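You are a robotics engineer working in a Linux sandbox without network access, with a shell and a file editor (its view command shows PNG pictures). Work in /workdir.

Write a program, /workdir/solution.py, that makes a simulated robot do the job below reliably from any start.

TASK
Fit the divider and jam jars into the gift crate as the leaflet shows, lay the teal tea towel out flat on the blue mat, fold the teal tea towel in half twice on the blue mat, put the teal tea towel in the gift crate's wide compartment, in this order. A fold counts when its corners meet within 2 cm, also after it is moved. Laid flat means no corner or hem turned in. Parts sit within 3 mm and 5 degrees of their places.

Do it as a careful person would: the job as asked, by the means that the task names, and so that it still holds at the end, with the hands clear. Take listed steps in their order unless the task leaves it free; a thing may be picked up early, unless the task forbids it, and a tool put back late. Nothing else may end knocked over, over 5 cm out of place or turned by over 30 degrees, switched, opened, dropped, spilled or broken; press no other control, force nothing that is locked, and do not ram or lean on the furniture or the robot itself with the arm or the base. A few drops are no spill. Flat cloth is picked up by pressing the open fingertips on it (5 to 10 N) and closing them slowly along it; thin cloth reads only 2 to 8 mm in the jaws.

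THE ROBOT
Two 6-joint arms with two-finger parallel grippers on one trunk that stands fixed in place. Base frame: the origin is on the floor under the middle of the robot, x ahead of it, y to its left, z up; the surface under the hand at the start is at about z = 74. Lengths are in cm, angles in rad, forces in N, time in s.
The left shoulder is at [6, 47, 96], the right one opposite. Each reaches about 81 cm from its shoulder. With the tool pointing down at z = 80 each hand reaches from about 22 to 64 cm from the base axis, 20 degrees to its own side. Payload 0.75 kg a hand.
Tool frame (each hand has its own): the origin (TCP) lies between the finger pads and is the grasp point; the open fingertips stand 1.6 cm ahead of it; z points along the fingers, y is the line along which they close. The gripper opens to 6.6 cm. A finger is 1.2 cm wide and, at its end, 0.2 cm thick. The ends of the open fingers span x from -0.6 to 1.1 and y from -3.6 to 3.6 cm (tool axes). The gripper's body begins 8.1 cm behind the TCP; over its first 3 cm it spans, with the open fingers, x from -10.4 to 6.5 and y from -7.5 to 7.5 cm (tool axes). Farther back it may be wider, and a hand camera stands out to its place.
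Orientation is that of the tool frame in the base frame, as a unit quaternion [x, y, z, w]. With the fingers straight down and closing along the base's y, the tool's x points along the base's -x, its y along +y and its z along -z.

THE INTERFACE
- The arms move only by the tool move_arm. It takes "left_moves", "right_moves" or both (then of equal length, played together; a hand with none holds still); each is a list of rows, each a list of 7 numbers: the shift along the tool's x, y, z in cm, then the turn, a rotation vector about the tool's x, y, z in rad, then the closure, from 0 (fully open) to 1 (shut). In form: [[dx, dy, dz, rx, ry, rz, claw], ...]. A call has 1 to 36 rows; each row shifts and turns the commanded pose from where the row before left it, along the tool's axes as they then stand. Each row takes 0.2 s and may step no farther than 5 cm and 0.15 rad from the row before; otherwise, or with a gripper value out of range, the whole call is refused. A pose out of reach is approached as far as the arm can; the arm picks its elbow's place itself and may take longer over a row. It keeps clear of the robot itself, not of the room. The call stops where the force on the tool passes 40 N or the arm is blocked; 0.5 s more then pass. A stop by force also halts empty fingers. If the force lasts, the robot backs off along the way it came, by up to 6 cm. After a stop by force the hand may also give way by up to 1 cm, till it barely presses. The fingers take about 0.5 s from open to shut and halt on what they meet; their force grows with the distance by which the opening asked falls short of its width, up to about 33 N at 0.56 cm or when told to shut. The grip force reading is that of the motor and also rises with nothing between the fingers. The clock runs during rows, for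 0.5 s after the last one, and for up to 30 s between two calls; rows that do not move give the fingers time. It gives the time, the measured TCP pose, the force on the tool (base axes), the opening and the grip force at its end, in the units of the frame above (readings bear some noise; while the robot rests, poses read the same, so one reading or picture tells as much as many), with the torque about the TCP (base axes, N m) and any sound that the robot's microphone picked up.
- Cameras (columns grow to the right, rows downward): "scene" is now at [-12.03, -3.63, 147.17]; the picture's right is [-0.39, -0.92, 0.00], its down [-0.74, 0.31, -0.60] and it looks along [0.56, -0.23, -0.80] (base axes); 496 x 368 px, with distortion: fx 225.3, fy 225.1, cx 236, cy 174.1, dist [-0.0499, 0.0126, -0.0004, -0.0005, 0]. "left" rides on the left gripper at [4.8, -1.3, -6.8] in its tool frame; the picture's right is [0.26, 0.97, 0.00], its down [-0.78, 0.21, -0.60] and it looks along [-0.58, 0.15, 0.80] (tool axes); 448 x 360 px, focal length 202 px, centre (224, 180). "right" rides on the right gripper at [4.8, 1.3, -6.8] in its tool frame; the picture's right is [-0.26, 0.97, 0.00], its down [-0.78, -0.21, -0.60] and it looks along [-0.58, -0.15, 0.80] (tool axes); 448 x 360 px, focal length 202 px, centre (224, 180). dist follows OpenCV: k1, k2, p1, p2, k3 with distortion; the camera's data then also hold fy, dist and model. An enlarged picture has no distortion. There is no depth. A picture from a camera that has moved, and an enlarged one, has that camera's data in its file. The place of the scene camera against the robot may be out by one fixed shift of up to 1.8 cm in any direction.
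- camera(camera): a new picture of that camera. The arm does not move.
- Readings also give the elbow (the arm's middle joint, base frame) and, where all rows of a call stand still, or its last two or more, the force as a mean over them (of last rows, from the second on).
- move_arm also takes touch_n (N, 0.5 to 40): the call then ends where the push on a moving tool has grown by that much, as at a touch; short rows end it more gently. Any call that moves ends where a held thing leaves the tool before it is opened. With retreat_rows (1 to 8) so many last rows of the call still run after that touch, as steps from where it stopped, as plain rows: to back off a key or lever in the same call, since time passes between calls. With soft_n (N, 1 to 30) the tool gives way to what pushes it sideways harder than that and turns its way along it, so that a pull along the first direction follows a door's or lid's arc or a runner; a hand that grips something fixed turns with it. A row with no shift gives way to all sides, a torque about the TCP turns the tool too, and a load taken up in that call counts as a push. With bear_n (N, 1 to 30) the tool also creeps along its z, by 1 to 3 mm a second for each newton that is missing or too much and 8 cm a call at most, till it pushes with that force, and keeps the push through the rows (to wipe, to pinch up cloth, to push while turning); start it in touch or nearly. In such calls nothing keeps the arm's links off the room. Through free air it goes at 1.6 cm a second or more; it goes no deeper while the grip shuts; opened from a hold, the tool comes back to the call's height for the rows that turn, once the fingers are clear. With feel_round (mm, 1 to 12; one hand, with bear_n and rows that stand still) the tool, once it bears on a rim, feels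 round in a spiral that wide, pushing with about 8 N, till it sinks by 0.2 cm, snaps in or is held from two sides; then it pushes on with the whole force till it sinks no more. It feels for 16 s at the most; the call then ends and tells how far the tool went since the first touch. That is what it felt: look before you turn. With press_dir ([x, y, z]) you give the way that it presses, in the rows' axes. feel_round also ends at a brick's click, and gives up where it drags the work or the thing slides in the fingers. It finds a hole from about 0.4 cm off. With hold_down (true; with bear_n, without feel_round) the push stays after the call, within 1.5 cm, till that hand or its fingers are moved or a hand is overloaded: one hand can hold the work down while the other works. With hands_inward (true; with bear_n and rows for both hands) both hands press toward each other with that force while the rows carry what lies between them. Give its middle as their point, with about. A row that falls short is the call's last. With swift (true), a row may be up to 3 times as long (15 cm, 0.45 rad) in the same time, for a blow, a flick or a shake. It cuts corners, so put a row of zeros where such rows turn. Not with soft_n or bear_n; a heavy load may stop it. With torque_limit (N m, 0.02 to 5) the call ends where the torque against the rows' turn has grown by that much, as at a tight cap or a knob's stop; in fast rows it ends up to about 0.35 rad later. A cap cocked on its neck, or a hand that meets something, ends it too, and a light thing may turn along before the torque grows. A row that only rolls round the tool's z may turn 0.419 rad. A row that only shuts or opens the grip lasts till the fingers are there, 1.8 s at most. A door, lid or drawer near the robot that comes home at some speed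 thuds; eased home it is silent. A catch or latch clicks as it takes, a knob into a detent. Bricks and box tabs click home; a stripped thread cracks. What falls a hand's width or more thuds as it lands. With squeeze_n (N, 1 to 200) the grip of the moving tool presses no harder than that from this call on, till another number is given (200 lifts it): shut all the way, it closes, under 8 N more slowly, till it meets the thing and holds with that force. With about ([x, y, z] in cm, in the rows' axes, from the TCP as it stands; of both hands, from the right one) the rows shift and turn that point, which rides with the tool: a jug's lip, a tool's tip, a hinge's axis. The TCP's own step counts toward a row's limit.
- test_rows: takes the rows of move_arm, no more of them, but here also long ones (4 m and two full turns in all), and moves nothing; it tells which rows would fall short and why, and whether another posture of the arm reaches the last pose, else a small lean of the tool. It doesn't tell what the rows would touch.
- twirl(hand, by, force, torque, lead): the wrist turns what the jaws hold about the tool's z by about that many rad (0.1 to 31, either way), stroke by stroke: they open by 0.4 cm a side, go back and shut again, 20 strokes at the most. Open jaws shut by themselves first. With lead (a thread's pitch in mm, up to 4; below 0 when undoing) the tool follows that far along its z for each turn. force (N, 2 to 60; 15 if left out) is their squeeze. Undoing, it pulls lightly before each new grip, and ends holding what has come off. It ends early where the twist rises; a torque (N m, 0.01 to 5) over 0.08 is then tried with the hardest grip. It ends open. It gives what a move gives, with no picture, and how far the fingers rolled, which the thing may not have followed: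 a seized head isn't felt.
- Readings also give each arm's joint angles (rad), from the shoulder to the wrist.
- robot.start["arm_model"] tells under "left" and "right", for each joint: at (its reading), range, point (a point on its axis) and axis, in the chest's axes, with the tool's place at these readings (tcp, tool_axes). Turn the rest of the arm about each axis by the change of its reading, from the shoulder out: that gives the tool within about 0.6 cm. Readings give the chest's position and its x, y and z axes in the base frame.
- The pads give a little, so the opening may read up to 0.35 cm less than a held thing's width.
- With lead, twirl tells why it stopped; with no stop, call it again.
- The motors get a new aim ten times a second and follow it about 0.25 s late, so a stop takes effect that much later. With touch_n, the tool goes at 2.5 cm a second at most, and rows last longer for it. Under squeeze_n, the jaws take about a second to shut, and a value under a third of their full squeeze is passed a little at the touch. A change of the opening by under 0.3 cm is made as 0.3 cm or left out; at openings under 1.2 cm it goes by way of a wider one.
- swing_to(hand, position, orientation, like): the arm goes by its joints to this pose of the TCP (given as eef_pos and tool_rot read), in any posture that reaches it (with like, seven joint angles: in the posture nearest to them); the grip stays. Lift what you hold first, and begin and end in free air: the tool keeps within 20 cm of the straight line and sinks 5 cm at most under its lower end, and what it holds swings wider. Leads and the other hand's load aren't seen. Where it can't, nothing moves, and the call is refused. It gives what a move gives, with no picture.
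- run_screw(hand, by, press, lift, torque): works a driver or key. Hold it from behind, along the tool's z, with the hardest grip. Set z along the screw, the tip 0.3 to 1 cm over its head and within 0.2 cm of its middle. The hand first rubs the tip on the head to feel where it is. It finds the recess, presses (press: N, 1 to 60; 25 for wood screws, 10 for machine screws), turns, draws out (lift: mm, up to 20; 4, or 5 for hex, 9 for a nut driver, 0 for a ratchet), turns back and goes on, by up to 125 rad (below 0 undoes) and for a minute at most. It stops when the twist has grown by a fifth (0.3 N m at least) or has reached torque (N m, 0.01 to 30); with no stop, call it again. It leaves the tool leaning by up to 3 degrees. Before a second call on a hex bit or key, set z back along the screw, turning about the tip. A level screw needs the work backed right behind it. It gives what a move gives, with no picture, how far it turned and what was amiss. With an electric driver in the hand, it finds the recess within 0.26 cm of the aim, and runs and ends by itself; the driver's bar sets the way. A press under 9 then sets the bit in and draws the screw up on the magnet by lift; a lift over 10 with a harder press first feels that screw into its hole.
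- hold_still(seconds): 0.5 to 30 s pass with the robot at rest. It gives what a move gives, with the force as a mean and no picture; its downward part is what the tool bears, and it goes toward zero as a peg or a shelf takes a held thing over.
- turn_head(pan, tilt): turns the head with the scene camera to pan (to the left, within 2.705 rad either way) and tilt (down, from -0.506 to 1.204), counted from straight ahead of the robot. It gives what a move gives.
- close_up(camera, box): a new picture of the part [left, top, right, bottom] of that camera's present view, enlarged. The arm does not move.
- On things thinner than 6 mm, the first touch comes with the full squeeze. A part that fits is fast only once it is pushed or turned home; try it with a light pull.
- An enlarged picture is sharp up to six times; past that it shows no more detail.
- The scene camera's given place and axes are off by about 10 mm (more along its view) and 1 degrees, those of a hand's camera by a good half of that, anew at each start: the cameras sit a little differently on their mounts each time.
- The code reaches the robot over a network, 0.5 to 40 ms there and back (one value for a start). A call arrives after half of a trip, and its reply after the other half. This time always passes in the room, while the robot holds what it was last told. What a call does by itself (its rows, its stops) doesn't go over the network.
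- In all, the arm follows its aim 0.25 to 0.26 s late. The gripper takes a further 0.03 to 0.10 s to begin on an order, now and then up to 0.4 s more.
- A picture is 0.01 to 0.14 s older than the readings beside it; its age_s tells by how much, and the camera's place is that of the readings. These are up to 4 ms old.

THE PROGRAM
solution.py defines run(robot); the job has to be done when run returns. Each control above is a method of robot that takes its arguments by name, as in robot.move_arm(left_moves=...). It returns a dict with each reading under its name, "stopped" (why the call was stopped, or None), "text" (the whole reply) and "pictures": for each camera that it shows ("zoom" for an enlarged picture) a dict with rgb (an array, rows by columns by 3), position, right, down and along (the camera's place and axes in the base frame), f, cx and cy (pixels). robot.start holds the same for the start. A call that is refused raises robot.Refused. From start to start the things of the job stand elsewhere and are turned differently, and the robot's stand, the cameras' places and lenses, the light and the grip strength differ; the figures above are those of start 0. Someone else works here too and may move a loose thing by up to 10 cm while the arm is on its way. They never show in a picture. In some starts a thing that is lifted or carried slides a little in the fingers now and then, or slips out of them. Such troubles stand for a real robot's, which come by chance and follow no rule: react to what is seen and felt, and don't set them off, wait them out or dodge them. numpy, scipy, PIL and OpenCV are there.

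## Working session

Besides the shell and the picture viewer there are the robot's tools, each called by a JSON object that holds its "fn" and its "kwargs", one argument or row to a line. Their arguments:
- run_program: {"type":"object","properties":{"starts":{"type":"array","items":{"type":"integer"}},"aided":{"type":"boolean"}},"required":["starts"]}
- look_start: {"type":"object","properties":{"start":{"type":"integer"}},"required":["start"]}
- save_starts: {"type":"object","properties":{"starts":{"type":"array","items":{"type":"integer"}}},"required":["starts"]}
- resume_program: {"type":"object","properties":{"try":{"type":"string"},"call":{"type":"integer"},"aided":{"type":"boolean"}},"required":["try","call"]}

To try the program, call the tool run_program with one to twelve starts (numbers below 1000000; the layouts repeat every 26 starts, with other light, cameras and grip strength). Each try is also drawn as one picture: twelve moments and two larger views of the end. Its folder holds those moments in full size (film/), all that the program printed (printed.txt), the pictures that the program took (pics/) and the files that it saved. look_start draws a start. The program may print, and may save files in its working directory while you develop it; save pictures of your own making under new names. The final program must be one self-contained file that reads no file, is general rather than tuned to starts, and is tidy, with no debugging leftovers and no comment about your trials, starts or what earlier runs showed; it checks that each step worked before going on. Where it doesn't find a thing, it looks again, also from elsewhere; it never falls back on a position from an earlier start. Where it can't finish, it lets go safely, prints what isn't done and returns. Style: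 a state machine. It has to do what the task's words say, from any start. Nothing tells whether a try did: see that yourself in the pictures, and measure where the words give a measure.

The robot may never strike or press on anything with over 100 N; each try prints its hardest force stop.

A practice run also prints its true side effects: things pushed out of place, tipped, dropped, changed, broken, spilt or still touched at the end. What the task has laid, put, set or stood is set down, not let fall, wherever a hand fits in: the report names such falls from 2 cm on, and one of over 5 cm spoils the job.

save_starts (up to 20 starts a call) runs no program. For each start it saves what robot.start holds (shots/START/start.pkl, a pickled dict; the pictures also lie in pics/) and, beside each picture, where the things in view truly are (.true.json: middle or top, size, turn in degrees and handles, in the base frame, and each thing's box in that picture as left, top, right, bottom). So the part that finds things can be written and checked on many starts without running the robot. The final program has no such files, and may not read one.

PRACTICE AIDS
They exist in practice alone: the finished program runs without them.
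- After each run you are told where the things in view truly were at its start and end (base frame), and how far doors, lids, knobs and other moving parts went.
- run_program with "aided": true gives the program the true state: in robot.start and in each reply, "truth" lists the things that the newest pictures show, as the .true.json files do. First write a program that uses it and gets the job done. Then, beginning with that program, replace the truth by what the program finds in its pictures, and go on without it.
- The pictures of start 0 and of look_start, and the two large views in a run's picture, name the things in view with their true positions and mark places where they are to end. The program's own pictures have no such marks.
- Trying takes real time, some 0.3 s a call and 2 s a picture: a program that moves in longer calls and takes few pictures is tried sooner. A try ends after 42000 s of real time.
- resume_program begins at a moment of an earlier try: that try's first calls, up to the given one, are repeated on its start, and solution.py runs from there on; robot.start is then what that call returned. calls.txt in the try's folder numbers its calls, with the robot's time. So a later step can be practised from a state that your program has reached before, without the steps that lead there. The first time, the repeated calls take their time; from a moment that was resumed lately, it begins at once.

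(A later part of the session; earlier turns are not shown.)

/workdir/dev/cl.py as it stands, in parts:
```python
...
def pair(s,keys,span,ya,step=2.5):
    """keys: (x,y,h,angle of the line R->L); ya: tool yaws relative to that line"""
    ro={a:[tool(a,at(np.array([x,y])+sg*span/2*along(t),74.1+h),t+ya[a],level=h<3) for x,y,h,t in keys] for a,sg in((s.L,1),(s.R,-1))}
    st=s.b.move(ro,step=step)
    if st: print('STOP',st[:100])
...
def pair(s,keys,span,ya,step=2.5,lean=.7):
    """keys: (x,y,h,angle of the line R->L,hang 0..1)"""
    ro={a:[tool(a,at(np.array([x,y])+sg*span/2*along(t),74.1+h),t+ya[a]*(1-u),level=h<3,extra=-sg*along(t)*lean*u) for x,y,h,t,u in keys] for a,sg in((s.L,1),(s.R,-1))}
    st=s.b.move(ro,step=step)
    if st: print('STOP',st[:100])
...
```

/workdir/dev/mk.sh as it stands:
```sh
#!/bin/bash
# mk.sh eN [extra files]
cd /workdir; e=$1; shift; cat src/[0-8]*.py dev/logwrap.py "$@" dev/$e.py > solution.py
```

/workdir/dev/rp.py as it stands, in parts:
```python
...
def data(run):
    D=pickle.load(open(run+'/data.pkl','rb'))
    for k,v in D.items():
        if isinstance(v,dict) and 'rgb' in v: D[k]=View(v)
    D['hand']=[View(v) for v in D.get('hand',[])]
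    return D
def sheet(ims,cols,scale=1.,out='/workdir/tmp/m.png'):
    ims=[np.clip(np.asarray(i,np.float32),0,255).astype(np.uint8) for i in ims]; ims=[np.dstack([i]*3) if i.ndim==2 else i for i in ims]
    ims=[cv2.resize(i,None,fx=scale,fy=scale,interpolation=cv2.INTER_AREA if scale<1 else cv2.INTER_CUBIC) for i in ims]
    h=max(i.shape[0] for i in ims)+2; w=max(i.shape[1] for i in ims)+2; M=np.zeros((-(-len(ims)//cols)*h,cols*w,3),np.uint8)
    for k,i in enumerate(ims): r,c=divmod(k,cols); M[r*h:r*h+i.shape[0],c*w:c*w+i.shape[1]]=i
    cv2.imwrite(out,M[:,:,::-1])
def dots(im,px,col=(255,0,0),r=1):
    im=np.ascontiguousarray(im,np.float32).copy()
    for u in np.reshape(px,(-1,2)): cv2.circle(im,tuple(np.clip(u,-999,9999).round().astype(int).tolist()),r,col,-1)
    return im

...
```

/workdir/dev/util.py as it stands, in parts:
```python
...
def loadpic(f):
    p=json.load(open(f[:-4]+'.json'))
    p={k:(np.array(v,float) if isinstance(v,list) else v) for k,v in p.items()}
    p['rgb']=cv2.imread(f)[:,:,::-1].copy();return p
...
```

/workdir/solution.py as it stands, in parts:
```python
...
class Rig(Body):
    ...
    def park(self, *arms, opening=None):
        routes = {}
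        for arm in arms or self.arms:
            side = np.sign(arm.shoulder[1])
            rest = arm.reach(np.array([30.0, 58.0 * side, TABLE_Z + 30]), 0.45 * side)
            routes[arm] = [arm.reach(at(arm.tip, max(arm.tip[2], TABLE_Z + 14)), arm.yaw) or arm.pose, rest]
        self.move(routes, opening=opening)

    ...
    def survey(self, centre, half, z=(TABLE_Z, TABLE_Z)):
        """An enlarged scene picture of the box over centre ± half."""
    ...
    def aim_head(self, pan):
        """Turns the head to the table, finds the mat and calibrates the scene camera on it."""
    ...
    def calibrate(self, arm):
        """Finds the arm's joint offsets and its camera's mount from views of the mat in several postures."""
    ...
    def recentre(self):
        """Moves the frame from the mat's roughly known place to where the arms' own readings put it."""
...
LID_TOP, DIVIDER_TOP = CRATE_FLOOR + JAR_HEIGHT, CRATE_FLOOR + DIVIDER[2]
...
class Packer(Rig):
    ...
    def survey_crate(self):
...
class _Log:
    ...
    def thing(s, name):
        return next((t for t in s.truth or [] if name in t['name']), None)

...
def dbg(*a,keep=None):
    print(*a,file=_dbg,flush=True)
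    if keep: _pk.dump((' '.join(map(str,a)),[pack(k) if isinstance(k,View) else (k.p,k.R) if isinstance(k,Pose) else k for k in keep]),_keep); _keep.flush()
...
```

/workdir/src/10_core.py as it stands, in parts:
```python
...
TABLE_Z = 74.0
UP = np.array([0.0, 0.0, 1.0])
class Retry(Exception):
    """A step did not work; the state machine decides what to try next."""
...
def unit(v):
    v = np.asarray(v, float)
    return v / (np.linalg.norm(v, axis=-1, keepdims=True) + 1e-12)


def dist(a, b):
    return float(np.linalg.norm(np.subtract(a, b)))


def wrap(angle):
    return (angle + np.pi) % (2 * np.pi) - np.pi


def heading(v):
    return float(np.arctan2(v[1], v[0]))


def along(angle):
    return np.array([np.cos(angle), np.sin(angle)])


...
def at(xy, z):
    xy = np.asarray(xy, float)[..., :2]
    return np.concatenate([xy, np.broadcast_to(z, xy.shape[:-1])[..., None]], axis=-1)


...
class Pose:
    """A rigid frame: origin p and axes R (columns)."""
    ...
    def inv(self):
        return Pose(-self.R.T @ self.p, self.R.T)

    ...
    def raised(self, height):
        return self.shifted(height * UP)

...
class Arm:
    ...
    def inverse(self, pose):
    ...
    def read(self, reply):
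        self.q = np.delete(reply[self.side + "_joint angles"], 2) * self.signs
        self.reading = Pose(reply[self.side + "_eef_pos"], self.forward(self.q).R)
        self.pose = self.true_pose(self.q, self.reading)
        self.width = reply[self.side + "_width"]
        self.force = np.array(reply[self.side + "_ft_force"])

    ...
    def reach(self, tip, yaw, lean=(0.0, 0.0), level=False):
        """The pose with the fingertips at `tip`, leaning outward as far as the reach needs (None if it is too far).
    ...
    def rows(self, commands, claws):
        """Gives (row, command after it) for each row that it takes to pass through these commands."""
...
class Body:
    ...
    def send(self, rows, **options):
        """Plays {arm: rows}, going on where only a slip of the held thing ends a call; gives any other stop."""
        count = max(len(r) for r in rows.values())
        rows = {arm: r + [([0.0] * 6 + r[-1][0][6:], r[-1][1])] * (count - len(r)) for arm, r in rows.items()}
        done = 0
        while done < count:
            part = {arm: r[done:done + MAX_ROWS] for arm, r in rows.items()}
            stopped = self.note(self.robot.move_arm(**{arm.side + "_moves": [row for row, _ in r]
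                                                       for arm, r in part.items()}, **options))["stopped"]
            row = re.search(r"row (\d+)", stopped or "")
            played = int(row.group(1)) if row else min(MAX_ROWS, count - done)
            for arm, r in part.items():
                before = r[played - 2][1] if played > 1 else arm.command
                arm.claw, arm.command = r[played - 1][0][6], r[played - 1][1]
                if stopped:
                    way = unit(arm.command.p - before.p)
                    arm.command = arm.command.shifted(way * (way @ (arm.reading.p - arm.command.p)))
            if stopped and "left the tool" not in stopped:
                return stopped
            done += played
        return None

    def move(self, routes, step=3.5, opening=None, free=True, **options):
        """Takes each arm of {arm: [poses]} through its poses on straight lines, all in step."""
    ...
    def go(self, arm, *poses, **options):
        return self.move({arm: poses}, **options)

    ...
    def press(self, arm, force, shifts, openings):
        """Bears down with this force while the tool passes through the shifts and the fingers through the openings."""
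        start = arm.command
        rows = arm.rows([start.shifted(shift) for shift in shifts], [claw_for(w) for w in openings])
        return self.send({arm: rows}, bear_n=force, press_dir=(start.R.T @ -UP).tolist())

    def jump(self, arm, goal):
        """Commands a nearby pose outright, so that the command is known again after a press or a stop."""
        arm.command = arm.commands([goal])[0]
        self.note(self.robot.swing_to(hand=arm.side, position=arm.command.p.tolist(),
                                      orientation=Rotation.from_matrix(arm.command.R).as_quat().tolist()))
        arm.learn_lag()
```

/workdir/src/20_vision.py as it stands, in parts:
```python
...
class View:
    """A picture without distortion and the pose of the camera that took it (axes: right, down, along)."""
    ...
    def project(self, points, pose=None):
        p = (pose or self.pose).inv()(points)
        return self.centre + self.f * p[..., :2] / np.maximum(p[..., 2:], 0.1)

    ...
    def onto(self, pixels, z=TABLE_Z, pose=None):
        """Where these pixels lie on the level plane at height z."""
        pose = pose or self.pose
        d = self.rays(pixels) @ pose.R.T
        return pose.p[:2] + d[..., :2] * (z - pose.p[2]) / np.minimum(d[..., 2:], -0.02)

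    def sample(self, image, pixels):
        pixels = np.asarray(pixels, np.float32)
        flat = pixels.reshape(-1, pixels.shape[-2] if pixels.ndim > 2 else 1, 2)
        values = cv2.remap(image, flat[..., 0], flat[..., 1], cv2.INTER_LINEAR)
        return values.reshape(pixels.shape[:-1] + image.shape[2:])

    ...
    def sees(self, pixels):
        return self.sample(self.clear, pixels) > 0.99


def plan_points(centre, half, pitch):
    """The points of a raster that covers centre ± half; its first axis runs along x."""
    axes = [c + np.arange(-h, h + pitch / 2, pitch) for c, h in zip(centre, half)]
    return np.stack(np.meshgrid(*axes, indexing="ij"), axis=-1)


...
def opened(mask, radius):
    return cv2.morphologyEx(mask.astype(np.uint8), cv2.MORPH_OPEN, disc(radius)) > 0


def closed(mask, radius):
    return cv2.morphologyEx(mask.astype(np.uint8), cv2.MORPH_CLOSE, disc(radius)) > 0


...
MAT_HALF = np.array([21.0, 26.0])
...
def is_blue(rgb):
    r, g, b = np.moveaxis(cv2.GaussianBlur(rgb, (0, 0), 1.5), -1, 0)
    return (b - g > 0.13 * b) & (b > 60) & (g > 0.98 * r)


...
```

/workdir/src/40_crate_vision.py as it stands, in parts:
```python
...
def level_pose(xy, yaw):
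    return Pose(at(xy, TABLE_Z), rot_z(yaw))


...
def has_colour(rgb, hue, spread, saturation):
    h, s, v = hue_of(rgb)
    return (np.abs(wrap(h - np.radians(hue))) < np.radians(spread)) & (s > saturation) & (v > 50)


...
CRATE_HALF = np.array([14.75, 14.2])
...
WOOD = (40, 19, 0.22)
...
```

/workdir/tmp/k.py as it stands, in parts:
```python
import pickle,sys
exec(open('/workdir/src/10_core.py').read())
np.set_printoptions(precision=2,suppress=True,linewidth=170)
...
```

View /workdir/tmp/m.png

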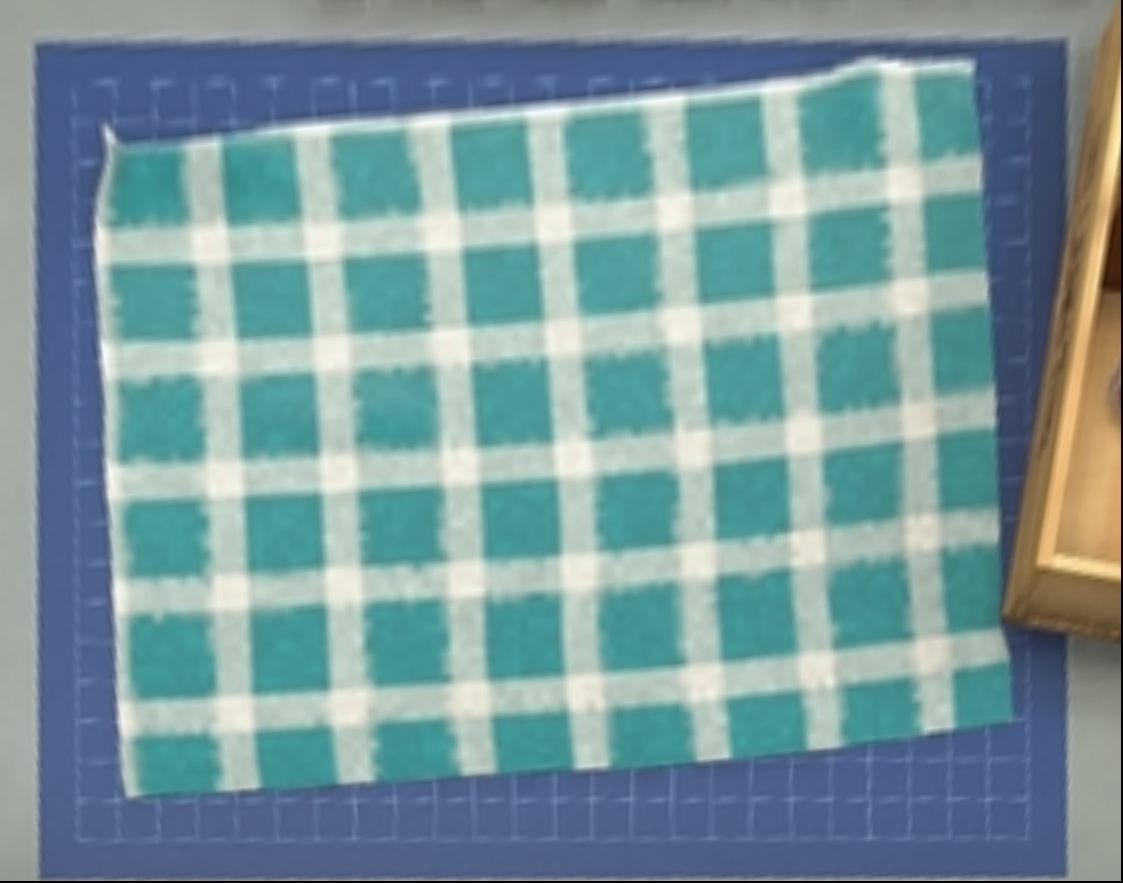

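```bash
cd /workdir && grep -l "cpinch" dev/e*.py | sort -V | tr '\n' ' '; for f in $(grep -l "cpinch" dev/e*.py | sort -V | head -5); do echo "## $f"; cat $f; done; cat dev/util.py | head -30
```

```text
dev/e22.py dev/e23.py ## dev/e22.py
def run(robot):
    x=X(robot); b=x.b; L,R=b.arms
    W=[150,20,370,220]
    c=cc(x)
    e=unit(c[0]-c[1]); m=-perp(e); t=heading(e)
    dL,dR=unit(m-e),unit(m+e); ya={L:-np.pi/4,R:np.pi/4}
    pl=cpinch(x,L,c[0],dL,t+ya[L]); c=cc(x); pr=cpinch(x,R,c[1],dR,t+ya[R]); cc(x,'held')
    mid=(pl+pr)/2; H=np.pi/2; span=25.3; Y=-3
    pair(x,[(*(mid+3*m),10,t,0),(42,2,25,.5,.5),(36,0,36,1.1,1),(28,Y,44,H,1)],span,ya); cc(x,'hang',W)
    pair(x,[(26,Y,43,H,1),(30,Y,40,H,1),(40,Y,34,H,1),(56,Y,20,H,1)],span,ya,step=1.5); c=cc(x,'half',W)
    e=unit(c[3]-c[2]); m=-perp(e); t=heading(e); g=(c[2]+c[3])/2+4.8*m
    pair(x,[(*(g+15*m),17,t,.9),(*(g+6*m),11,t,.5),(*(g+1.5*m),5,t,.1),(*g,1.5,t,0)],span,ya,step=1.5); cc(x,'over')
    pair(x,[(*g,.7,t,0)],span,ya,step=1)
    x.hand(L); x.hand(R)
    smooth(x,L,unit(e-m)); smooth(x,R,unit(-e-m)); x.hand(L); x.hand(R); x.home(); cc(x,'rel')
## dev/e23.py
def run(robot):
    x=X(robot); b=x.b; L,R=b.arms; T=x.T
    for k,(w,inset,roll,force) in enumerate([(5,1.4,0,5),(4,1.4,0,5),(5,1.4,0.04,5),(5,1.4,-.04,5),(4,1.4,0,9),(5,.6,0,5),(3,1.4,0,9)]):
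        for i,a in ((0,L),(1,L),(3,R)):
            c=T(); C=c[i,:2]; d=unit(unit(c[(i+1)%4,:2]-C)+unit(c[i-1,:2]-C)); yaw=heading(perp(d))
            if np.cos(yaw-heading(C-a.shoulder[:2]))<0: yaw=wrap(yaw+np.pi)
            p=cpinch(x,a,C,d,yaw,w,inset,force,roll=roll); c1=T(); x.hand(a)
            b.go(a,tool(a,at(p,74.5),yaw),step=1)
            release(x,{a:-d},w); c2=T(); x.hand(a)
            print((w,inset,roll,force),i,'held',c1[i]-at(p,74),'after',c2[i]-c[i])
import pickle,json,glob,os,numpy as np,cv2
from scipy.spatial.transform import Rotation as Rot
np.set_printoptions(precision=2,suppress=True,linewidth=170)
def readlog(run):
    f=open(run+'/log.pkl','rb');L=[]
    while True:
        try:L.append(pickle.load(f))
        except Exception:break
    return L
def loadpic(f):
    p=json.load(open(f[:-4]+'.json'))
    p={k:(np.array(v,float) if isinstance(v,list) else v) for k,v in p.items()}
    p['rgb']=cv2.imread(f)[:,:,::-1].copy();return p
def pics(run):
    """pictures with the last readings before them"""
    L=readlog(run);fs=[f for f in sorted(glob.glob(run+'/pics/*.png'),key=lambda f:int(os.path.basename(f).split('_')[0])) if not os.path.basename(f).startswith('000')]
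    out=[];last=L[0][2];i=len(fs)-sum(1 for l in L[1:] if l[2].get('pictures'))
    for n,k,r,t in L[1:]:
        if 'right_eef_pos' in r:last=r
        if r.get('pictures'):
            p=loadpic(fs[i]);p['file']=fs[i];p['state']=last;p['cam']=k.get('camera');p['truth']=r.get('truth');i+=1;out.append(p)
    return out
```

```bash
cd /workdir && cat > tmp/lay.py <<'EOF'
exec(open('/workdir/dev/rp.py').read())
for s in range(26):
    T={}
    for f in glob.glob(f'shots/{s}/pics/*.true.json'):
        j=json.load(open(f)); j=j if isinstance(j,list) else j.get('things',j)
        for t in j: T[t['name']]=t
    c=T['gift crate']; tw=T['teal tea towel']; m=T['blue mat']['top']
    P=level_pose(c['centre'][:2],np.radians(c['yaw'])); k=P(at(CRATE_HALF*np.array([[1,1],[1,-1],[-1,-1],[-1,1]]),0))[:,:2]; k=k[np.argsort(-k[:,1])[:2]]
    print(s,m[:2],'crate',c['centre'][:2],c['yaw'],k.round(0).tolist(),'c0',tw['own_corners'][0][:2],'c3',tw['own_corners'][3][:2], [n for n in T if not any(w in n for w in('jar','crate','towel','mat'))])
EOF
python3 tmp/lay.py
```

```text
0 [45.0, -7.0] crate [49.0, -46.1] 170.0 [[37.0, -30.0], [66.0, -35.0]] c0 [56.1, 5.2] c3 [34.6, 8.8] []
1 [45.0, -7.0] crate [40.2, -47.1] -14.0 [[29.0, -30.0], [58.0, -37.0]] c0 [54.7, 6.0] c3 [32.3, 9.9] []
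2 [45.0, 3.0] crate [53.1, -40.7] -5.0 [[40.0, -25.0], [69.0, -28.0]] c0 [52.0, 10.7] c3 [33.5, 22.2] []
3 [45.0, -7.0] crate [41.2, -47.6] 91.0 [[55.0, -33.0], [27.0, -33.0]] c0 [54.7, 1.9] c3 [33.4, 6.8] ['jam gift leaflet']
4 [45.0, -7.0] crate [43.0, -50.5] -90.0 [[57.0, -36.0], [29.0, -36.0]] c0 [56.2, 7.4] c3 [35.0, 12.3] []
5 [45.0, -7.0] crate [47.9, -52.1] -99.0 [[36.0, -35.0], [64.0, -40.0]] c0 [52.3, 6.1] c3 [32.0, 13.9] []
6 [45.0, -7.0] crate [44.4, -48.0] 58.0 [[40.0, -28.0], [64.0, -43.0]] c0 [56.6, 5.7] c3 [35.4, 11.0] []
7 [45.0, 3.0] crate [54.0, -42.3] -86.0 [[67.0, -27.0], [39.0, -29.0]] c0 [51.6, 13.1] c3 [29.0, 16.1] []
8 [45.0, -7.0] crate [47.2, -44.1] -175.0 [[61.0, -29.0], [31.0, -31.0]] c0 [56.9, 4.2] c3 [35.2, 6.3] []
9 [45.0, -7.0] crate [51.5, -45.9] 24.0 [[59.0, -27.0], [32.0, -39.0]] c0 [53.7, 6.3] c3 [31.5, 7.5] []
10 [45.0, -7.0] crate [45.3, -46.8] 140.0 [[43.0, -26.0], [66.0, -45.0]] c0 [47.5, 5.0] c3 [29.7, 17.5] []
11 [45.0, -7.0] crate [49.6, -49.9] 135.0 [[49.0, -29.0], [29.0, -50.0]] c0 [58.5, 7.4] c3 [36.7, 8.5] []
12 [45.0, -7.0] crate [45.3, -47.7] -103.0 [[35.0, -30.0], [62.0, -37.0]] c0 [52.8, 5.2] c3 [34.4, 16.7] []
13 [45.0, -7.0] crate [54.0, -48.6] -107.0 [[45.0, -30.0], [72.0, -39.0]] c0 [54.0, 2.1] c3 [33.4, 10.0] []
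14 [45.0, -7.0] crate [45.0, -46.3] -80.0 [[56.0, -29.0], [28.0, -34.0]] c0 [52.9, 6.2] c3 [30.9, 9.3] []
15 [45.0, -7.0] crate [50.1, -51.3] 111.0 [[58.0, -32.0], [32.0, -43.0]] c0 [54.6, 1.9] c3 [34.3, 10.1] []
16 [40.0, -2.0] crate [46.6, -44.2] -99.0 [[35.0, -27.0], [63.0, -32.0]] c0 [54.1, 9.9] c3 [32.5, 12.0] []
17 [45.0, -7.0] crate [43.0, -50.5] -90.0 [[57.0, -36.0], [29.0, -36.0]] c0 [50.3, -0.6] c3 [29.5, 7.2] []
18 [45.0, -7.0] crate [49.0, -45.2] -95.0 [[36.0, -29.0], [64.0, -32.0]] c0 [58.9, 7.4] c3 [37.3, 9.4] []
19 [45.0, -7.0] crate [46.3, -48.2] 139.0 [[44.0, -28.0], [67.0, -47.0]] c0 [51.4, 5.9] c3 [31.7, 15.2] []
20 [40.0, -7.0] crate [45.6, -45.9] -104.0 [[35.0, -28.0], [63.0, -35.0]] c0 [53.9, 9.8] c3 [32.1, 11.0] []
21 [45.0, 3.0] crate [43.0, -40.5] -90.0 [[57.0, -26.0], [29.0, -26.0]] c0 [58.3, 16.5] c3 [36.3, 16.7] []
22 [45.0, -7.0] crate [41.5, -45.8] 91.0 [[55.0, -31.0], [27.0, -31.0]] c0 [56.6, 10.0] c3 [35.0, 8.0] []
23 [45.0, -7.0] crate [41.6, -45.8] -161.0 [[51.0, -28.0], [23.0, -37.0]] c0 [54.6, 9.4] c3 [32.6, 11.1] []
24 [45.0, -7.0] crate [40.0, -45.0] 170.0 [[28.0, -28.0], [57.0, -34.0]] c0 [58.6, 8.6] c3 [36.8, 6.8] []
25 [45.0, -7.0] crate [43.4, -46.6] -66.0 [[50.0, -27.0], [24.0, -39.0]] c0 [57.0, 7.0] c3 [35.2, 6.5] []
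```

```bash
cd /workdir && cat > tmp/v1.py <<'EOF'
exec(open('/workdir/dev/rp.py').read())
fs=sorted(glob.glob('runs/011_start0/pics/*.png'))
v=View(loadpic(fs[-1]))
pts=plan_points((45.5,-7),(22,28),0.05)
top=v.sample(v.rgb,v.project(at(pts,74.1)))
mask=opened(~is_blue(top)&~has_colour(top,*WOOD),6); mask[:45]=0; mask[-60:]=0; mask[:,:50]=0; mask[:,-50:]=0
lab,n=ndimage.label(mask); mask=lab==lab[400,500]
r=cv2.minAreaRect(pts[mask].astype(np.float32)); print(r)
# corners read by hand from the flipped picture
P=lambda u,w: pts[::-1,::-1][w,u]
c1,c2,c3=P(125,797),P(1015,721),P(973,58); c0=c1+c3-c2
print(dist(c1,c2),dist(c2,c3))
U,V=np.meshgrid(np.arange(-1,46,.1),np.arange(-1,34,.1),indexing='ij')
q=c0+U[...,None]*(c3-c0)/45+V[...,None]*(c1-c0)/33
im=v.sample(v.rgb,v.project(at(q,74.1))); t=im[...,1]-im[...,0]
for ax,X in((1,U[:,0]),(0,V[0])):
    p=np.percentile(t[20:-20] if ax==0 else t[:,20:-20],75,axis=ax); s=p>55; print(X[1:][s[1:]!=s[:-1]])
ims=[]
for s in (0,2,3,6,7,10):
    D=data(f'runs/076_start{s}'); w=D['towel']; p=plan_points((45,16),(24,18),.1)
    ims.append(w.sample(w.rgb,w.project(at(p,74.1)))[::-1,::-1])
sheet(ims,3,1)
EOF
python3 tmp/v1.py
```

```text
((46.8289680480957, -6.581094741821289), (33.94301223754883, 44.97647476196289), 3.5592644214630127)
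44.661952487548696 33.216449238292036
[ 1.1  5.2  7.2 11.  13.  16.9 19.  22.8 24.7 28.6 30.8 34.5 36.5 40.2 42.3 45.1]
[ 0.3  4.2  6.3  9.9 12.  15.9 17.9 21.7 23.6 27.7 29.5 32.5]
```

View /workdir/tmp/m.png

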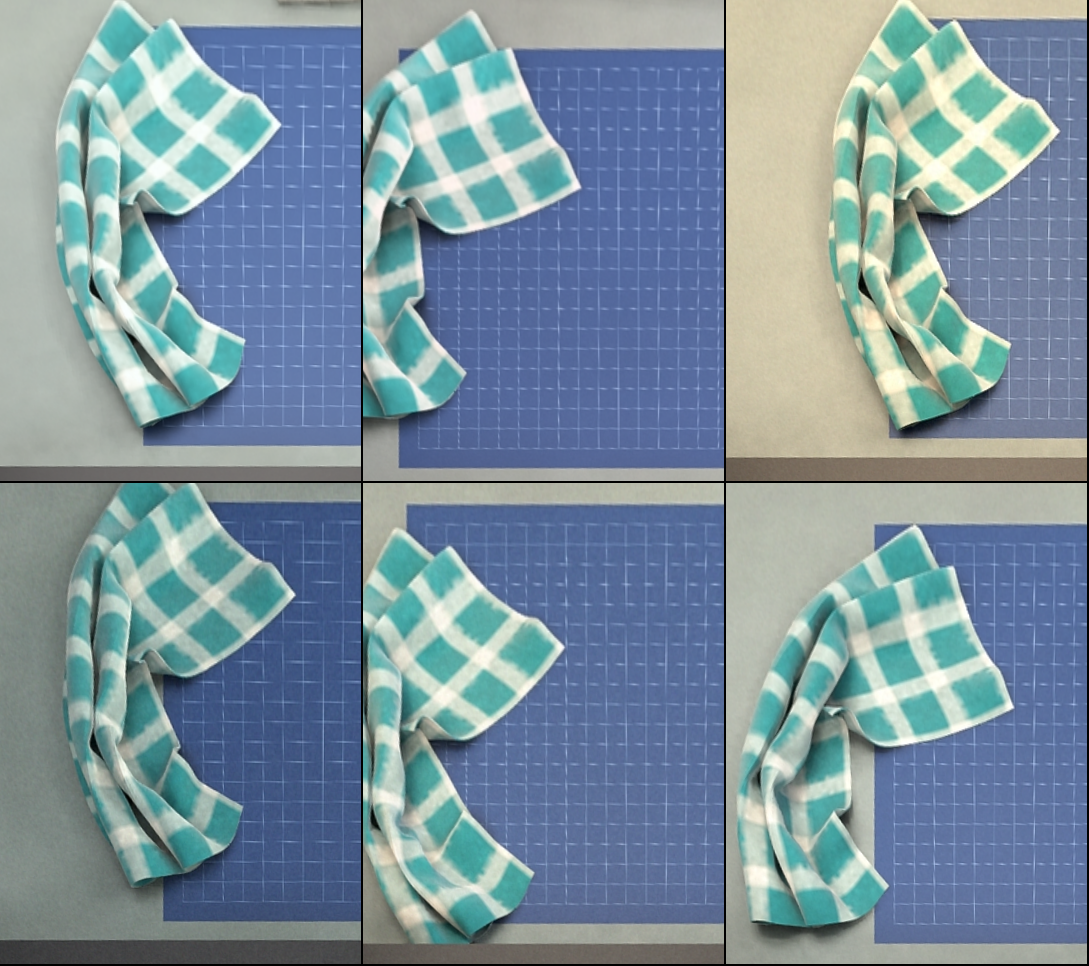

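```bash
cd /workdir && cat > src/60_towel_vision.py <<'EOF'


# ---------------------------------------------------------------- the towel as seen from above

TOWEL = np.array([45.0, 33.0])
CLOTH_Z = TABLE_Z + 0.1
CHECK, STRIPE = 5.85, 2.0
FIRST_STRIPE = {True: 5.6, False: 4.05}


def is_teal(rgb):
    r, g, b = np.moveaxis(rgb, -1, 0)
    return (g - r > 0.3 * g) & (np.abs(g - b) < 0.45 * (g - r)) & (g > 40)


class Corner:
    """A point of the outline that looks like a corner of the towel. `sides` lead away from it, backward and forward
    along the outline; `hems` tells for each whether it is white, as two of the towel's four edges are."""

    def __init__(self, index, p, sides, score, hems):
        self.index, self.p, self.sides, self.score, self.hems = index, p, sides, score, hems
        self.inward = unit(sides.sum(axis=0))


class Cloth:
    """The towel's mask and outline (anticlockwise, a point every STEP cm) on the level plane at height z."""
    PITCH, STEP = 0.15, 0.25

    def __init__(self, view, mat, centre, half, z=CLOTH_Z):
        self.points = plan_points(centre, half, self.PITCH)
        pixels = view.project(at(self.points, z))
        self.seen = view.sees(pixels)
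        self.top = top = view.sample(cv2.GaussianBlur(view.rgb, (0, 0), 0.7), pixels)
        teal = opened(is_teal(top) & self.seen, 2)
        mask = closed(teal, 1.5 / self.PITCH)
        on_mat = np.all(np.abs(view.onto(pixels) - mat) < MAT_HALF - 0.4, axis=-1) & self.seen
        blueness = (top[..., 2] - top[..., 1]) / (top[..., 2] + top[..., 1] + 1)
        near = ndimage.distance_transform_edt(~teal) * self.PITCH < 1.7
        if np.any(on_mat & ~near) and teal.any():
            limit = (np.median(blueness[on_mat & ~near]) + np.median(blueness[mask & ~teal | teal])) / 2
            mask = np.where(on_mat, near & (blueness < limit) & ~has_colour(top, *WOOD[:2], 0.35), mask)
        labels, count = ndimage.label(opened(ndimage.binary_fill_holes(closed(mask, 2)), 2))
        self.mask = labels == np.argmax(np.bincount(labels[teal], minlength=count + 2)[1:]) + 1
        self.area = self.mask.sum() * self.PITCH ** 2
        if self.area < 10:
            raise Retry("the towel is not in view")
        self.tealness = (top[..., 1] - top[..., 0]) / (top[..., 1] + 1)
        self.outline = self.trace()

    def trace(self):
        contour = max(cv2.findContours(self.mask.astype(np.uint8), cv2.RETR_EXTERNAL, cv2.CHAIN_APPROX_NONE)[0], key=len)
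        line = ndimage.gaussian_filter1d(self.points[contour[:, 0, 1], contour[:, 0, 0]], 1.0, axis=0, mode="wrap")
        if cv2.contourArea(line.astype(np.float32), oriented=True) < 0:
            line = line[::-1]
        run = np.cumsum(np.linalg.norm(line - np.roll(line, 1, axis=0), axis=1))
        return np.array([np.interp(np.arange(0, run[-1], self.STEP), run, v, period=run[-1]) for v in line.T]).T

    def sample(self, image, xy):
        cells = np.moveaxis((np.asarray(xy) - self.points[0, 0]) / self.PITCH, -1, 0)
        return ndimage.map_coordinates(image.astype(np.float32), cells, order=1)

    def corners(self):
        """The outline's sharp points, those whose checks run as at a corner of the towel first."""
        back, ahead = (unit(np.roll(self.outline, k * int(2.5 / self.STEP), axis=0) - self.outline) for k in (1, -1))
        bend = wrap(np.arctan2(*ahead.T[::-1]) - np.arctan2(*-back.T[::-1]))
        peaks = np.flatnonzero((bend > 0.7) & (bend == ndimage.maximum_filter1d(bend, int(4 / self.STEP), mode="wrap")))
        return sorted((self.corner_at(k) for k in peaks), key=lambda corner: -corner.score)

    def corner_at(self, index):
        p, n = self.outline[index], len(self.outline)
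        sides = np.array([unit(self.outline[(index + k * int(3.5 / self.STEP)) % n]
                               - self.outline[(index + k * int(0.75 / self.STEP)) % n]) for k in (-1, 1)])
        grid = plan_points((3.4, 3.4), (3.2, 3.2), 0.2)
        best = (-1.0, None)
        for turns in itertools.product((-0.2, 0, 0.2), repeat=2):
            axes = np.array([along(heading(side) + a) for side, a in zip(sides, turns)])
            patch = self.sample(np.clip(self.tealness, 0.15, 0.5), p + grid @ axes)
            for hems, *scales in itertools.product(itertools.product((True, False), repeat=2), *[(0.85, 1.0)] * 2):
                stripes = [np.abs(wrap((grid[..., k] / scales[k] - FIRST_STRIPE[hems[k]]) * 2 * np.pi / CHECK))
                           < np.pi * STRIPE / CHECK for k in (0, 1)]
                score = -np.corrcoef(patch.ravel(), (stripes[0] | stripes[1]).ravel())[0, 1]
                best = max(best, (score - 0.15 * np.abs(turns).sum() - 0.3 * (2 - sum(scales)), hems))
        return Corner(index, p, sides, *best)
EOF
cat > tmp/v2.py <<'EOF'
exec(open('/workdir/dev/rp.py').read())
import time
ims=[]
for s in [f'076_start{k}' for k in range(12)]+['078_start209','078_start4003']:
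    D=data(f'runs/{s}'); w=D['towel']; t=time.time()
    C=Cloth(w,D['mat'],(46,16),(26,22)); cs=C.corners()
    oc=np.array(D['truth']['teal tea towel']['own_corners'])[:,:2]
    print(s,round(C.area),'%.1fs'%(time.time()-t),[(int(np.argmin(np.linalg.norm(oc-c.p,axis=1))),round(float(np.linalg.norm(oc-c.p,axis=1).min()),1),round(float(c.score),2),''.join('H' if h else '-' for h in c.hems)) for c in cs[:5]])
    px=lambda p:((np.array(p)-C.points[0,0])/C.PITCH)[...,::-1]
    im=dots(C.top,px(C.outline),(255,0,0),0); im=dots(im,px([c.p for c in cs]),(255,255,0),2); ims.append(im[::-1,::-1])
sheet(ims,5,.9)
EOF
python3 tmp/v2.py
```

```text
076_start0 433 0.2s [(0, 1.0, 0.86, 'HH'), (3, 1.1, 0.57, 'H-'), (1, 11.0, 0.55, '-H'), (1, 2.9, 0.54, '-H'), (2, 14.5, 0.46, '--')]
076_start1 444 0.1s [(0, 0.7, 0.84, 'HH'), (3, 0.7, 0.62, 'H-'), (1, 11.6, 0.6, '-H'), (1, 2.7, 0.51, 'HH'), (2, 0.9, 0.46, 'HH')]
076_start2 468 0.2s [(0, 2.4, 0.88, 'HH'), (3, 15.6, 0.65, 'HH'), (3, 2.5, 0.61, 'H-'), (2, 21.7, 0.58, '-H'), (1, 14.5, 0.54, '-H')]
076_start3 433 0.1s [(0, 1.6, 0.82, 'HH'), (3, 1.7, 0.52, 'H-'), (1, 2.7, 0.52, '-H'), (2, 5.9, 0.49, '-H'), (2, 1.5, 0.43, '--')]
076_start4 450 0.1s [(0, 1.8, 0.85, 'HH'), (0, 14.2, 0.68, 'H-'), (1, 11.7, 0.6, '-H'), (3, 1.8, 0.55, 'H-'), (2, 1.8, 0.38, 'H-')]
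076_start5 469 0.1s [(0, 1.4, 0.86, 'HH'), (3, 1.3, 0.6, 'H-'), (1, 3.6, 0.49, '-H'), (1, 13.5, 0.45, 'HH'), (1, 2.5, 0.45, 'HH')]
076_start6 437 0.2s [(0, 1.5, 0.86, 'HH'), (3, 1.7, 0.57, 'H-'), (1, 9.4, 0.54, '-H'), (0, 12.4, 0.54, 'H-'), (2, 14.7, 0.41, '--')]
076_start7 474 0.1s [(0, 1.4, 0.85, 'HH'), (3, 1.5, 0.71, 'H-'), (1, 10.9, 0.55, '-H'), (1, 3.9, 0.53, '-H'), (1, 2.6, 0.47, 'HH')]
076_start8 507 0.1s [(0, 1.2, 0.84, 'HH'), (3, 1.1, 0.59, 'H-'), (1, 3.3, 0.51, '-H'), (1, 11.2, 0.46, '--'), (1, 5.5, 0.43, 'HH')]
076_start9 458 0.1s [(0, 2.4, 0.83, 'HH'), (1, 8.7, 0.63, '-H'), (3, 2.4, 0.57, 'H-'), (1, 13.8, 0.52, '--'), (2, 3.6, 0.5, 'H-')]
076_start10 483 0.1s [(0, 1.2, 0.9, 'HH'), (3, 12.8, 0.6, 'H-'), (1, 2.5, 0.55, '-H'), (1, 13.2, 0.48, '-H'), (2, 0.7, 0.46, '--')]
076_start11 443 0.2s [(0, 2.3, 0.84, 'HH'), (3, 2.5, 0.59, 'H-'), (1, 13.8, 0.52, '--'), (1, 4.7, 0.41, 'HH'), (2, 2.5, 0.4, '--')]
078_start209 427 0.2s [(0, 0.3, 0.84, 'HH'), (3, 0.4, 0.59, 'H-'), (1, 11.2, 0.58, '-H'), (1, 3.0, 0.5, '-H'), (2, 14.8, 0.48, 'H-')]
078_start4003 509 0.1s [(0, 0.5, 0.86, 'HH'), (3, 0.6, 0.57, 'H-'), (1, 15.6, 0.54, '--'), (1, 4.2, 0.5, '-H'), (1, 4.6, 0.47, 'HH')]
```

View /workdir/tmp/m.png

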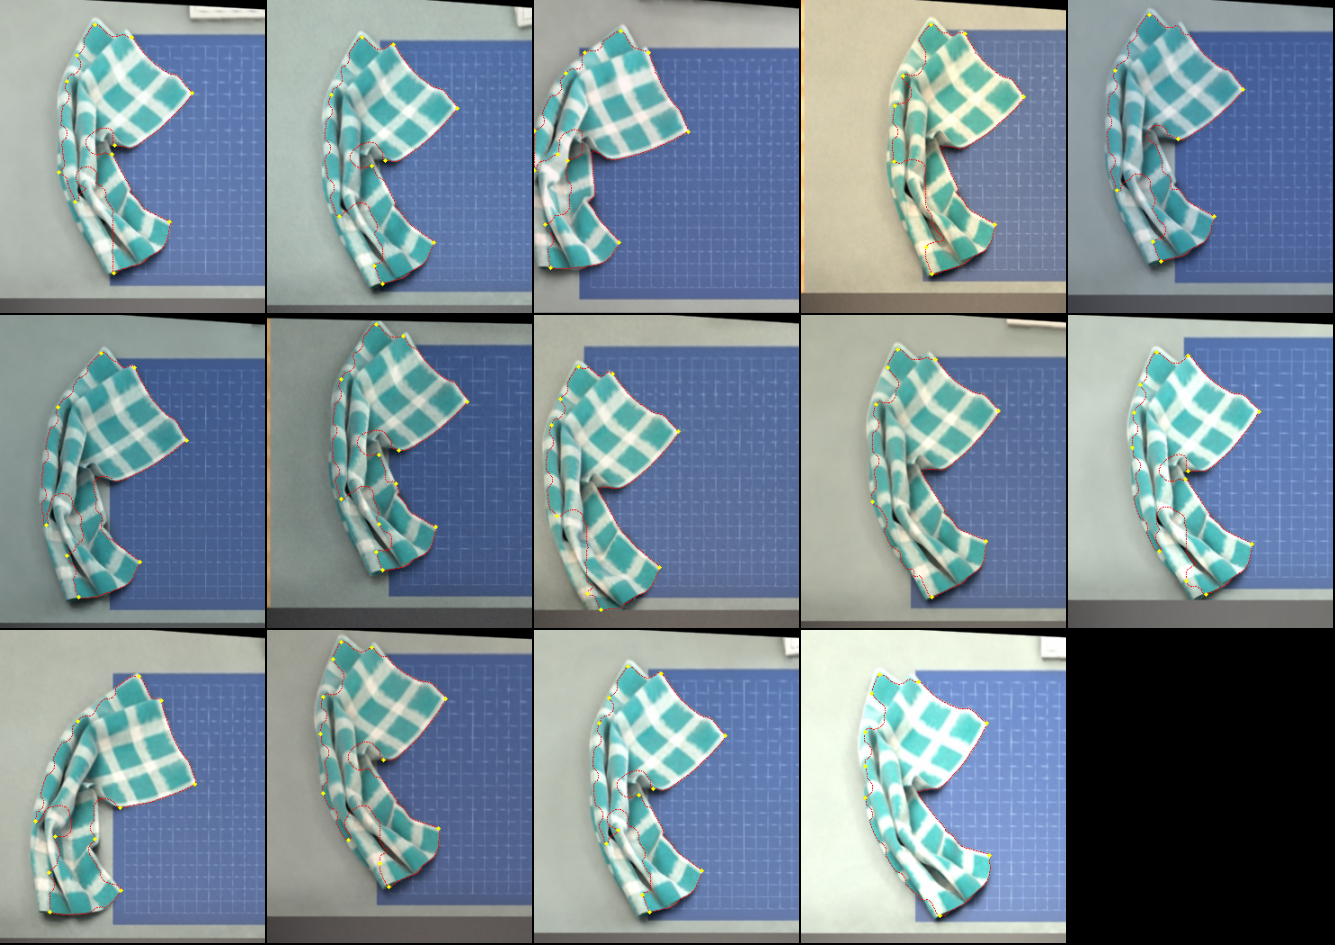

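```bash
cd /workdir && python3 - <<'EOF'
import re
p='src/60_towel_vision.py'; s=open(p).read()
s=s.replace('''        return Corner(index, p, sides, *best)
''','''        return Corner(index, p, sides, *best)

    def rectangle(self, size=None):
        """The level pose (x along the longer side) and size of the rectangle that fits the outline best."""
        middle, sides, angle = cv2.minAreaRect(self.outline.astype(np.float32))
        yaw = np.radians(angle) + np.pi / 2 * (sides[1] > sides[0])

        def misfit(x):
            local = level_pose(x[:2], x[2]).inv()(at(self.outline, TABLE_Z))[:, :2]
            return np.max(np.abs(local) - (x[3:] if size is None else size) / 2, axis=1)

        x = least_squares(misfit, np.r_[middle, yaw, max(sides), min(sides)], loss="cauchy", f_scale=0.3).x
        return level_pose(x[:2], x[2]), x[3:]

    def flaw(self, pose, size):
        """How far at the most the outline and this rectangle stray from each other."""
        local = pose.inv()(at(self.outline, TABLE_Z))[:, :2]
        corners = np.linalg.norm(local[:, None] - QUADRANTS * size / 2, axis=-1).min(axis=0)
        return max(np.abs(np.max(np.abs(local) - size / 2, axis=1)).max(), corners.max() - 0.3)
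''')
s=s.replace('''FIRST_STRIPE = {True: 5.6, False: 4.05}
''','''FIRST_STRIPE = {True: 5.6, False: 4.05}
QUADRANTS = np.array([[1, 1], [-1, 1], [-1, -1], [1, -1]])
''')
open(p,'w').write(s)
p='src/10_core.py'; s=open(p).read()
s=s.replace('''        """Plays {arm: rows}, going on where only a slip of the held thing ends a call; gives any other stop."""''','''        """Plays {arm: rows}; gives the reason if that was stopped."""''')
s=s.replace('''            if stopped and "left the tool" not in stopped:
                return stopped
''','''            if stopped:
                dbg('STOP', stopped[:110], [arm.width for arm in rows])  # DBG
            if stopped and "left the tool" not in stopped:
                return stopped
''')
open(p,'w').write(s)
EOF
cat > src/70_folder.py <<'EOF'


# ---------------------------------------------------------------- handling the towel

HAND_BODY = np.array([[x, y, -8.1] for x in (-10.4, -2.0, 6.5) for y in (-7.5, 0.0, 7.5)])
NEAR_LIMIT, FAR_LIMIT, TRUNK_TOP = 19.0, 66.0, 84.3
CORNER_INSET, CORNER_BITE = 1.4, 4.0
CORNER_GRIP = CORNER_INSET + CORNER_BITE
EMPTY = 0.07


class Folder(Packer):
    """Spreads and folds the towel. Heights are those of the fingertips over the mat."""

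    def __init__(self, robot):
        super().__init__(robot)
        self.cloth = None

    # -- looking

    def survey_towel(self):
        self.park()
        centre, half = np.array([47.0, -5.0]), np.array([30.0, 60.0])
        for _ in range(2):
            self.cloth = Cloth(self.survey(centre, half), self.mat, centre, half)
            low, high = self.cloth.outline.min(axis=0), self.cloth.outline.max(axis=0)
            centre, half = (low + high) / 2, (high - low) / 2 + 5
        return self.cloth

    # -- poses

    def is_clear(self, pose):
        body = pose(HAND_BODY)
        inside = self.crate.inv()(body)
        return not np.any((body[:, 0] < NEAR_LIMIT) & (body[:, 2] < TRUNK_TOP)
                          | (body[:, 0] > FAR_LIMIT + 0.3 * (body[:, 2] - TABLE_Z)) & (body[:, 1] < self.mat[1] + 10)
                          | np.all(np.abs(inside[:, :2]) < CRATE_HALF + 1, axis=1) & (inside[:, 2] < LID_TOP + 0.7))

    def tool(self, arm, xy, height, yaw, lean=(0.0, 0.0)):
        pose = arm.reach(at(xy, CLOTH_Z + height), yaw, np.array(lean), level=height < 3)
        if pose is None or not self.is_clear(pose):
            raise Retry("the towel is out of reach")
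        return pose

    def facing(self, arm, inward, stops):
        """The better of the two yaws that close the fingers along `inward`, for stops (xy, height, turn from it)."""
        options = []
        for yaw in heading(inward) + np.array([-np.pi / 2, np.pi / 2]):
            try:
                poses = [self.tool(arm, xy, height, yaw + spin) for xy, height, spin in stops]
            except Retry:
                continue
            rolls = np.array([arm.inverse(pose)[5] for pose in poses])
            if np.all(np.abs(np.diff(rolls) + np.diff([spin for *_, spin in stops])) < np.pi):
                options.append((min(pose.R[2, 2] * -1 for pose in poses) - 0.01 * np.abs(rolls).max(), yaw))
        if not options:
            raise Retry("the towel is out of reach")
        return max(options)[1]

    # -- gripping

    def hover(self, arm, pose, opening):
        self.go(arm, pose.raised(9), pose.raised(3), opening=opening)
        self.go(arm, pose.raised(0.9), step=1.0)

    def close_on(self, arm, pose_at, opening, force):
        """Presses the open fingertips on the cloth and shuts them slowly; pose_at gives the pose for each opening."""
        self.hover(arm, pose_at(opening), opening)
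        openings = opening * np.r_[np.ones(7), np.linspace(1, 0, 15)[1:], 0, 0]
        first, start = pose_at(opening), arm.command
        commands = [Pose(start.p + pose.p - first.p, pose.R @ first.R.T @ start.R) for pose in map(pose_at, openings)]
        self.send({arm: arm.rows(commands, map(claw_for, openings))}, bear_n=force, press_dir=(start.R.T @ -UP).tolist())
        dbg('pinch', arm.side, arm.width, arm.pose.p - pose_at(0).p)  # DBG
        self.jump(arm, pose_at(0).raised(1.5))
        self.check_cloth(arm)

    def pinch(self, arm, spot, inward, yaw, opening, force, rise):
        """The inner fingertip stays at `spot`, `rise` higher than the outer one, which sweeps the cloth toward it."""
        def pose_at(width):
            roll = np.arcsin(rise / max(width, 2.0))
            return self.tool(arm, spot - inward * width / 2 * np.cos(roll), width / 2 * np.sin(roll), yaw, inward * roll)

        self.close_on(arm, pose_at, opening, force)

    def pinch_corner(self, arm, corner, yaw):
        self.pinch(arm, corner.p + CORNER_GRIP * corner.inward, corner.inward, yaw, CORNER_BITE, 5, 0.05)

    def check_cloth(self, *arms):
        if min(arm.width for arm in arms) < EMPTY:
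            raise Retry("the towel is not in the fingers")

    def draw(self, routes, step):
        """Moves the hands that hold the towel."""
        stopped = self.move(routes, step=step)
        self.check_cloth(*routes)
        if stopped:
            raise Retry("the towel was held back")

    def smooth_out(self, arm, outward):
        """Opens the fingers on the mat so that the outer one strokes the pinched pleat flat."""
        shares = np.r_[np.zeros(5), np.linspace(0, 1, 13)[1:], 1]
        opening = CORNER_BITE + 0.5
        self.press(arm, 3, np.outer(shares, at(outward, 0)) * opening / 2, opening * shares)
        self.ease_off_cloth(arm)

    def ease_off_cloth(self, arm):
        self.jump(arm, arm.pose.raised(4))

    # -- spreading

    def drag_corner(self, arm, corner, goal):
        """Draws a corner over the mat so that its tip comes to lie at `goal`."""
        way = unit(goal - corner.p)
        spin = wrap(heading(-way) - heading(corner.inward))
        start, end = corner.p + CORNER_GRIP * corner.inward, goal - CORNER_GRIP * way
        yaw = self.facing(arm, corner.inward, [(start, 0, 0), (end, 0, spin)])
        self.pinch_corner(arm, corner, yaw)
        self.draw({arm: [self.tool(arm, start + t * (end - start), height, yaw + spin * min(1, 2 * t))
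                         for t, height in ((0.1, 4), (0.5, 5), (0.9, 3), (1, 0.6))]}, 2.0)
        self.smooth_out(arm, way)

    def lay_out(self, first, second, place):
        """Lifts the towel by two corners and lays it down, moving away from the trunk, with its middle at `place`."""
        inset = CORNER_GRIP / np.sqrt(2)
        span, drop = TOWEL[0] - 2 * inset + 0.5, TOWEL[1] - inset
        end = place[0] + TOWEL[1] / 2 - inset
        chord, plans = heading(second.p - first.p), {}
        for arm, corner, side in ((self.right, first, -1), (self.left, second, 1)):
            spot = corner.p + CORNER_GRIP * corner.inward
            final = np.pi + side * np.pi / 4
            spin = wrap(np.pi / 2 - chord) + wrap(final - np.pi / 2 + chord - heading(corner.inward))
            y = place[1] + side * span / 2
            yaw = self.facing(arm, corner.inward, [(spot, 0, 0), ((30, y), drop + 5, spin), ((end, y), 0, spin)])
            plans[arm] = corner, spot, yaw, spin, y
        for arm, (corner, _, yaw, _, _) in plans.items():
            self.pinch_corner(arm, corner, yaw)
        start = max(NEAR_LIMIT + 4, end - drop - 8)
        self.draw({arm: [self.tool(arm, spot + t * ((start + 8, y) - spot), height, yaw + t * spin)
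                         for t, height in ((0.05, 8), (0.5, 24), (1, drop + 5))]
                   + [self.tool(arm, (start, y), drop + 3, yaw + spin)]
                   for arm, (_, spot, yaw, spin, y) in plans.items()}, 2.5)
        dbg_towel(self, 'hang')  # DBG
        profile = [(start, drop + 1), (end - drop + 2, drop - 2), (end - drop / 2, drop / 2), (end - 2, 2.5), (end, 0.6)]
        self.draw({arm: [self.tool(arm, (x, y), height, yaw + spin) for x, height in profile]
                   for arm, (_, _, yaw, spin, y) in plans.items()}, 1.5)
        dbg_towel(self, 'laid')  # DBG
        for arm, side in ((self.right, -1), (self.left, 1)):
            self.smooth_out(arm, along(side * np.pi / 4))

    def free_place(self):
        """Where the towel's middle is to lie, its long side along y: on the mat and clear of the crate."""
        rim = self.crate(at(np.concatenate([np.linspace(a, b, 30) for a, b in zip(QUADRANTS, np.roll(QUADRANTS, 1, 0))])
                            * CRATE_HALF, 0))
        x = self.mat[0] + (1.0 if self.mat[0] > 43 else 3.0)
        edge = rim[np.abs(rim[:, 0] - x) < TOWEL[1] / 2 + 2, 1].max(initial=-np.inf)
        return np.array([x, max(self.mat[1], edge + 2 + TOWEL[0] / 2)])

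    def corner_pairs(self):
        """Pairs of corners that seem to share an edge, the likeliest first; the cloth lies to the left of that edge."""
        corners = [c for c in self.cloth.corners() if np.all(np.abs(c.p - self.mat) < MAT_HALF - 0.5)]
        pairs = []
        for first, second in itertools.permutations(corners, 2):
            run = (second.index - first.index) % len(self.cloth.outline) * Cloth.STEP
            pairs.append((first.score + second.score + 0.1 * (first.hems[1] == second.hems[0])
                          - 0.03 * max(36 - run, 0, run - 50), first, second))
        return sorted(pairs, key=lambda pair: -pair[0])
EOF
cat > dev/tw.py <<'EOF'
def truth_towel(g):
    t=g.robot.thing('towel'); return t and np.array(t['own_corners'])
def dbg_towel(g,tag,pic=True):
    if not g.robot.start.get('truth'): return
    if pic: g.survey((45,0),(25,35),(TABLE_Z,TABLE_Z+25*(tag in('hang',))))
    t=g.robot.thing('towel')
    if t: dbg('T',g.robot.n,tag,'w',g.left.width,g.right.width,'top',t['top_z'],'open',t['lies_open'],t['own_corners'])
def boot(robot,cls):
    r=_Log(robot); g=cls(r); g.park(opening=6.6); g.aim_head(-0.05)
    for a in g.arms: g.calibrate(a); g.park(a)
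    g.recentre(); g.survey_crate(); return g
def see(g,tag):
    C=g.survey_towel(); dbg_towel(g,tag,False); oc=truth_towel(g)
    P,size=C.rectangle(); Q,_=C.rectangle(TOWEL)
    dbg('  rect',P.p[:2],round(P.yaw,2),size,'flaw %.2f %.2f'%(C.flaw(P,size),C.flaw(Q,TOWEL)),keep=(C.top.astype(np.uint8),C.points[0,0],C.outline,oc))
    name=lambda c:'' if oc is None else '%d/%.1f'%(np.argmin(np.linalg.norm(oc[:,:2]-c.p,axis=1)),np.linalg.norm(oc[:,:2]-c.p,axis=1).min())
    pairs=g.corner_pairs()
    dbg('  pairs',[('%.2f'%s,name(a),name(b)) for s,a,b in pairs[:3]])
    return pairs
EOF
cat > dev/e52.py <<'EOF'
def run(robot):
    g=boot(robot,Folder)
    try:
        _,a,b=see(g,'start')[0]
        g.drag_corner(g.left,a,np.array([34.,g.mat[1]-6]))
        _,a,b=see(g,'dragged')[0]
        g.lay_out(a,b,g.free_place()); dbg('place',g.free_place())
        see(g,'flat')
    except Retry as e: print('RETRY',e); dbg('RETRY',e)
EOF
bash dev/mk.sh e52 dev/tw.py; python3 -c "import ast;ast.parse(open('solution.py').read())"
```

```text
(no output)
```

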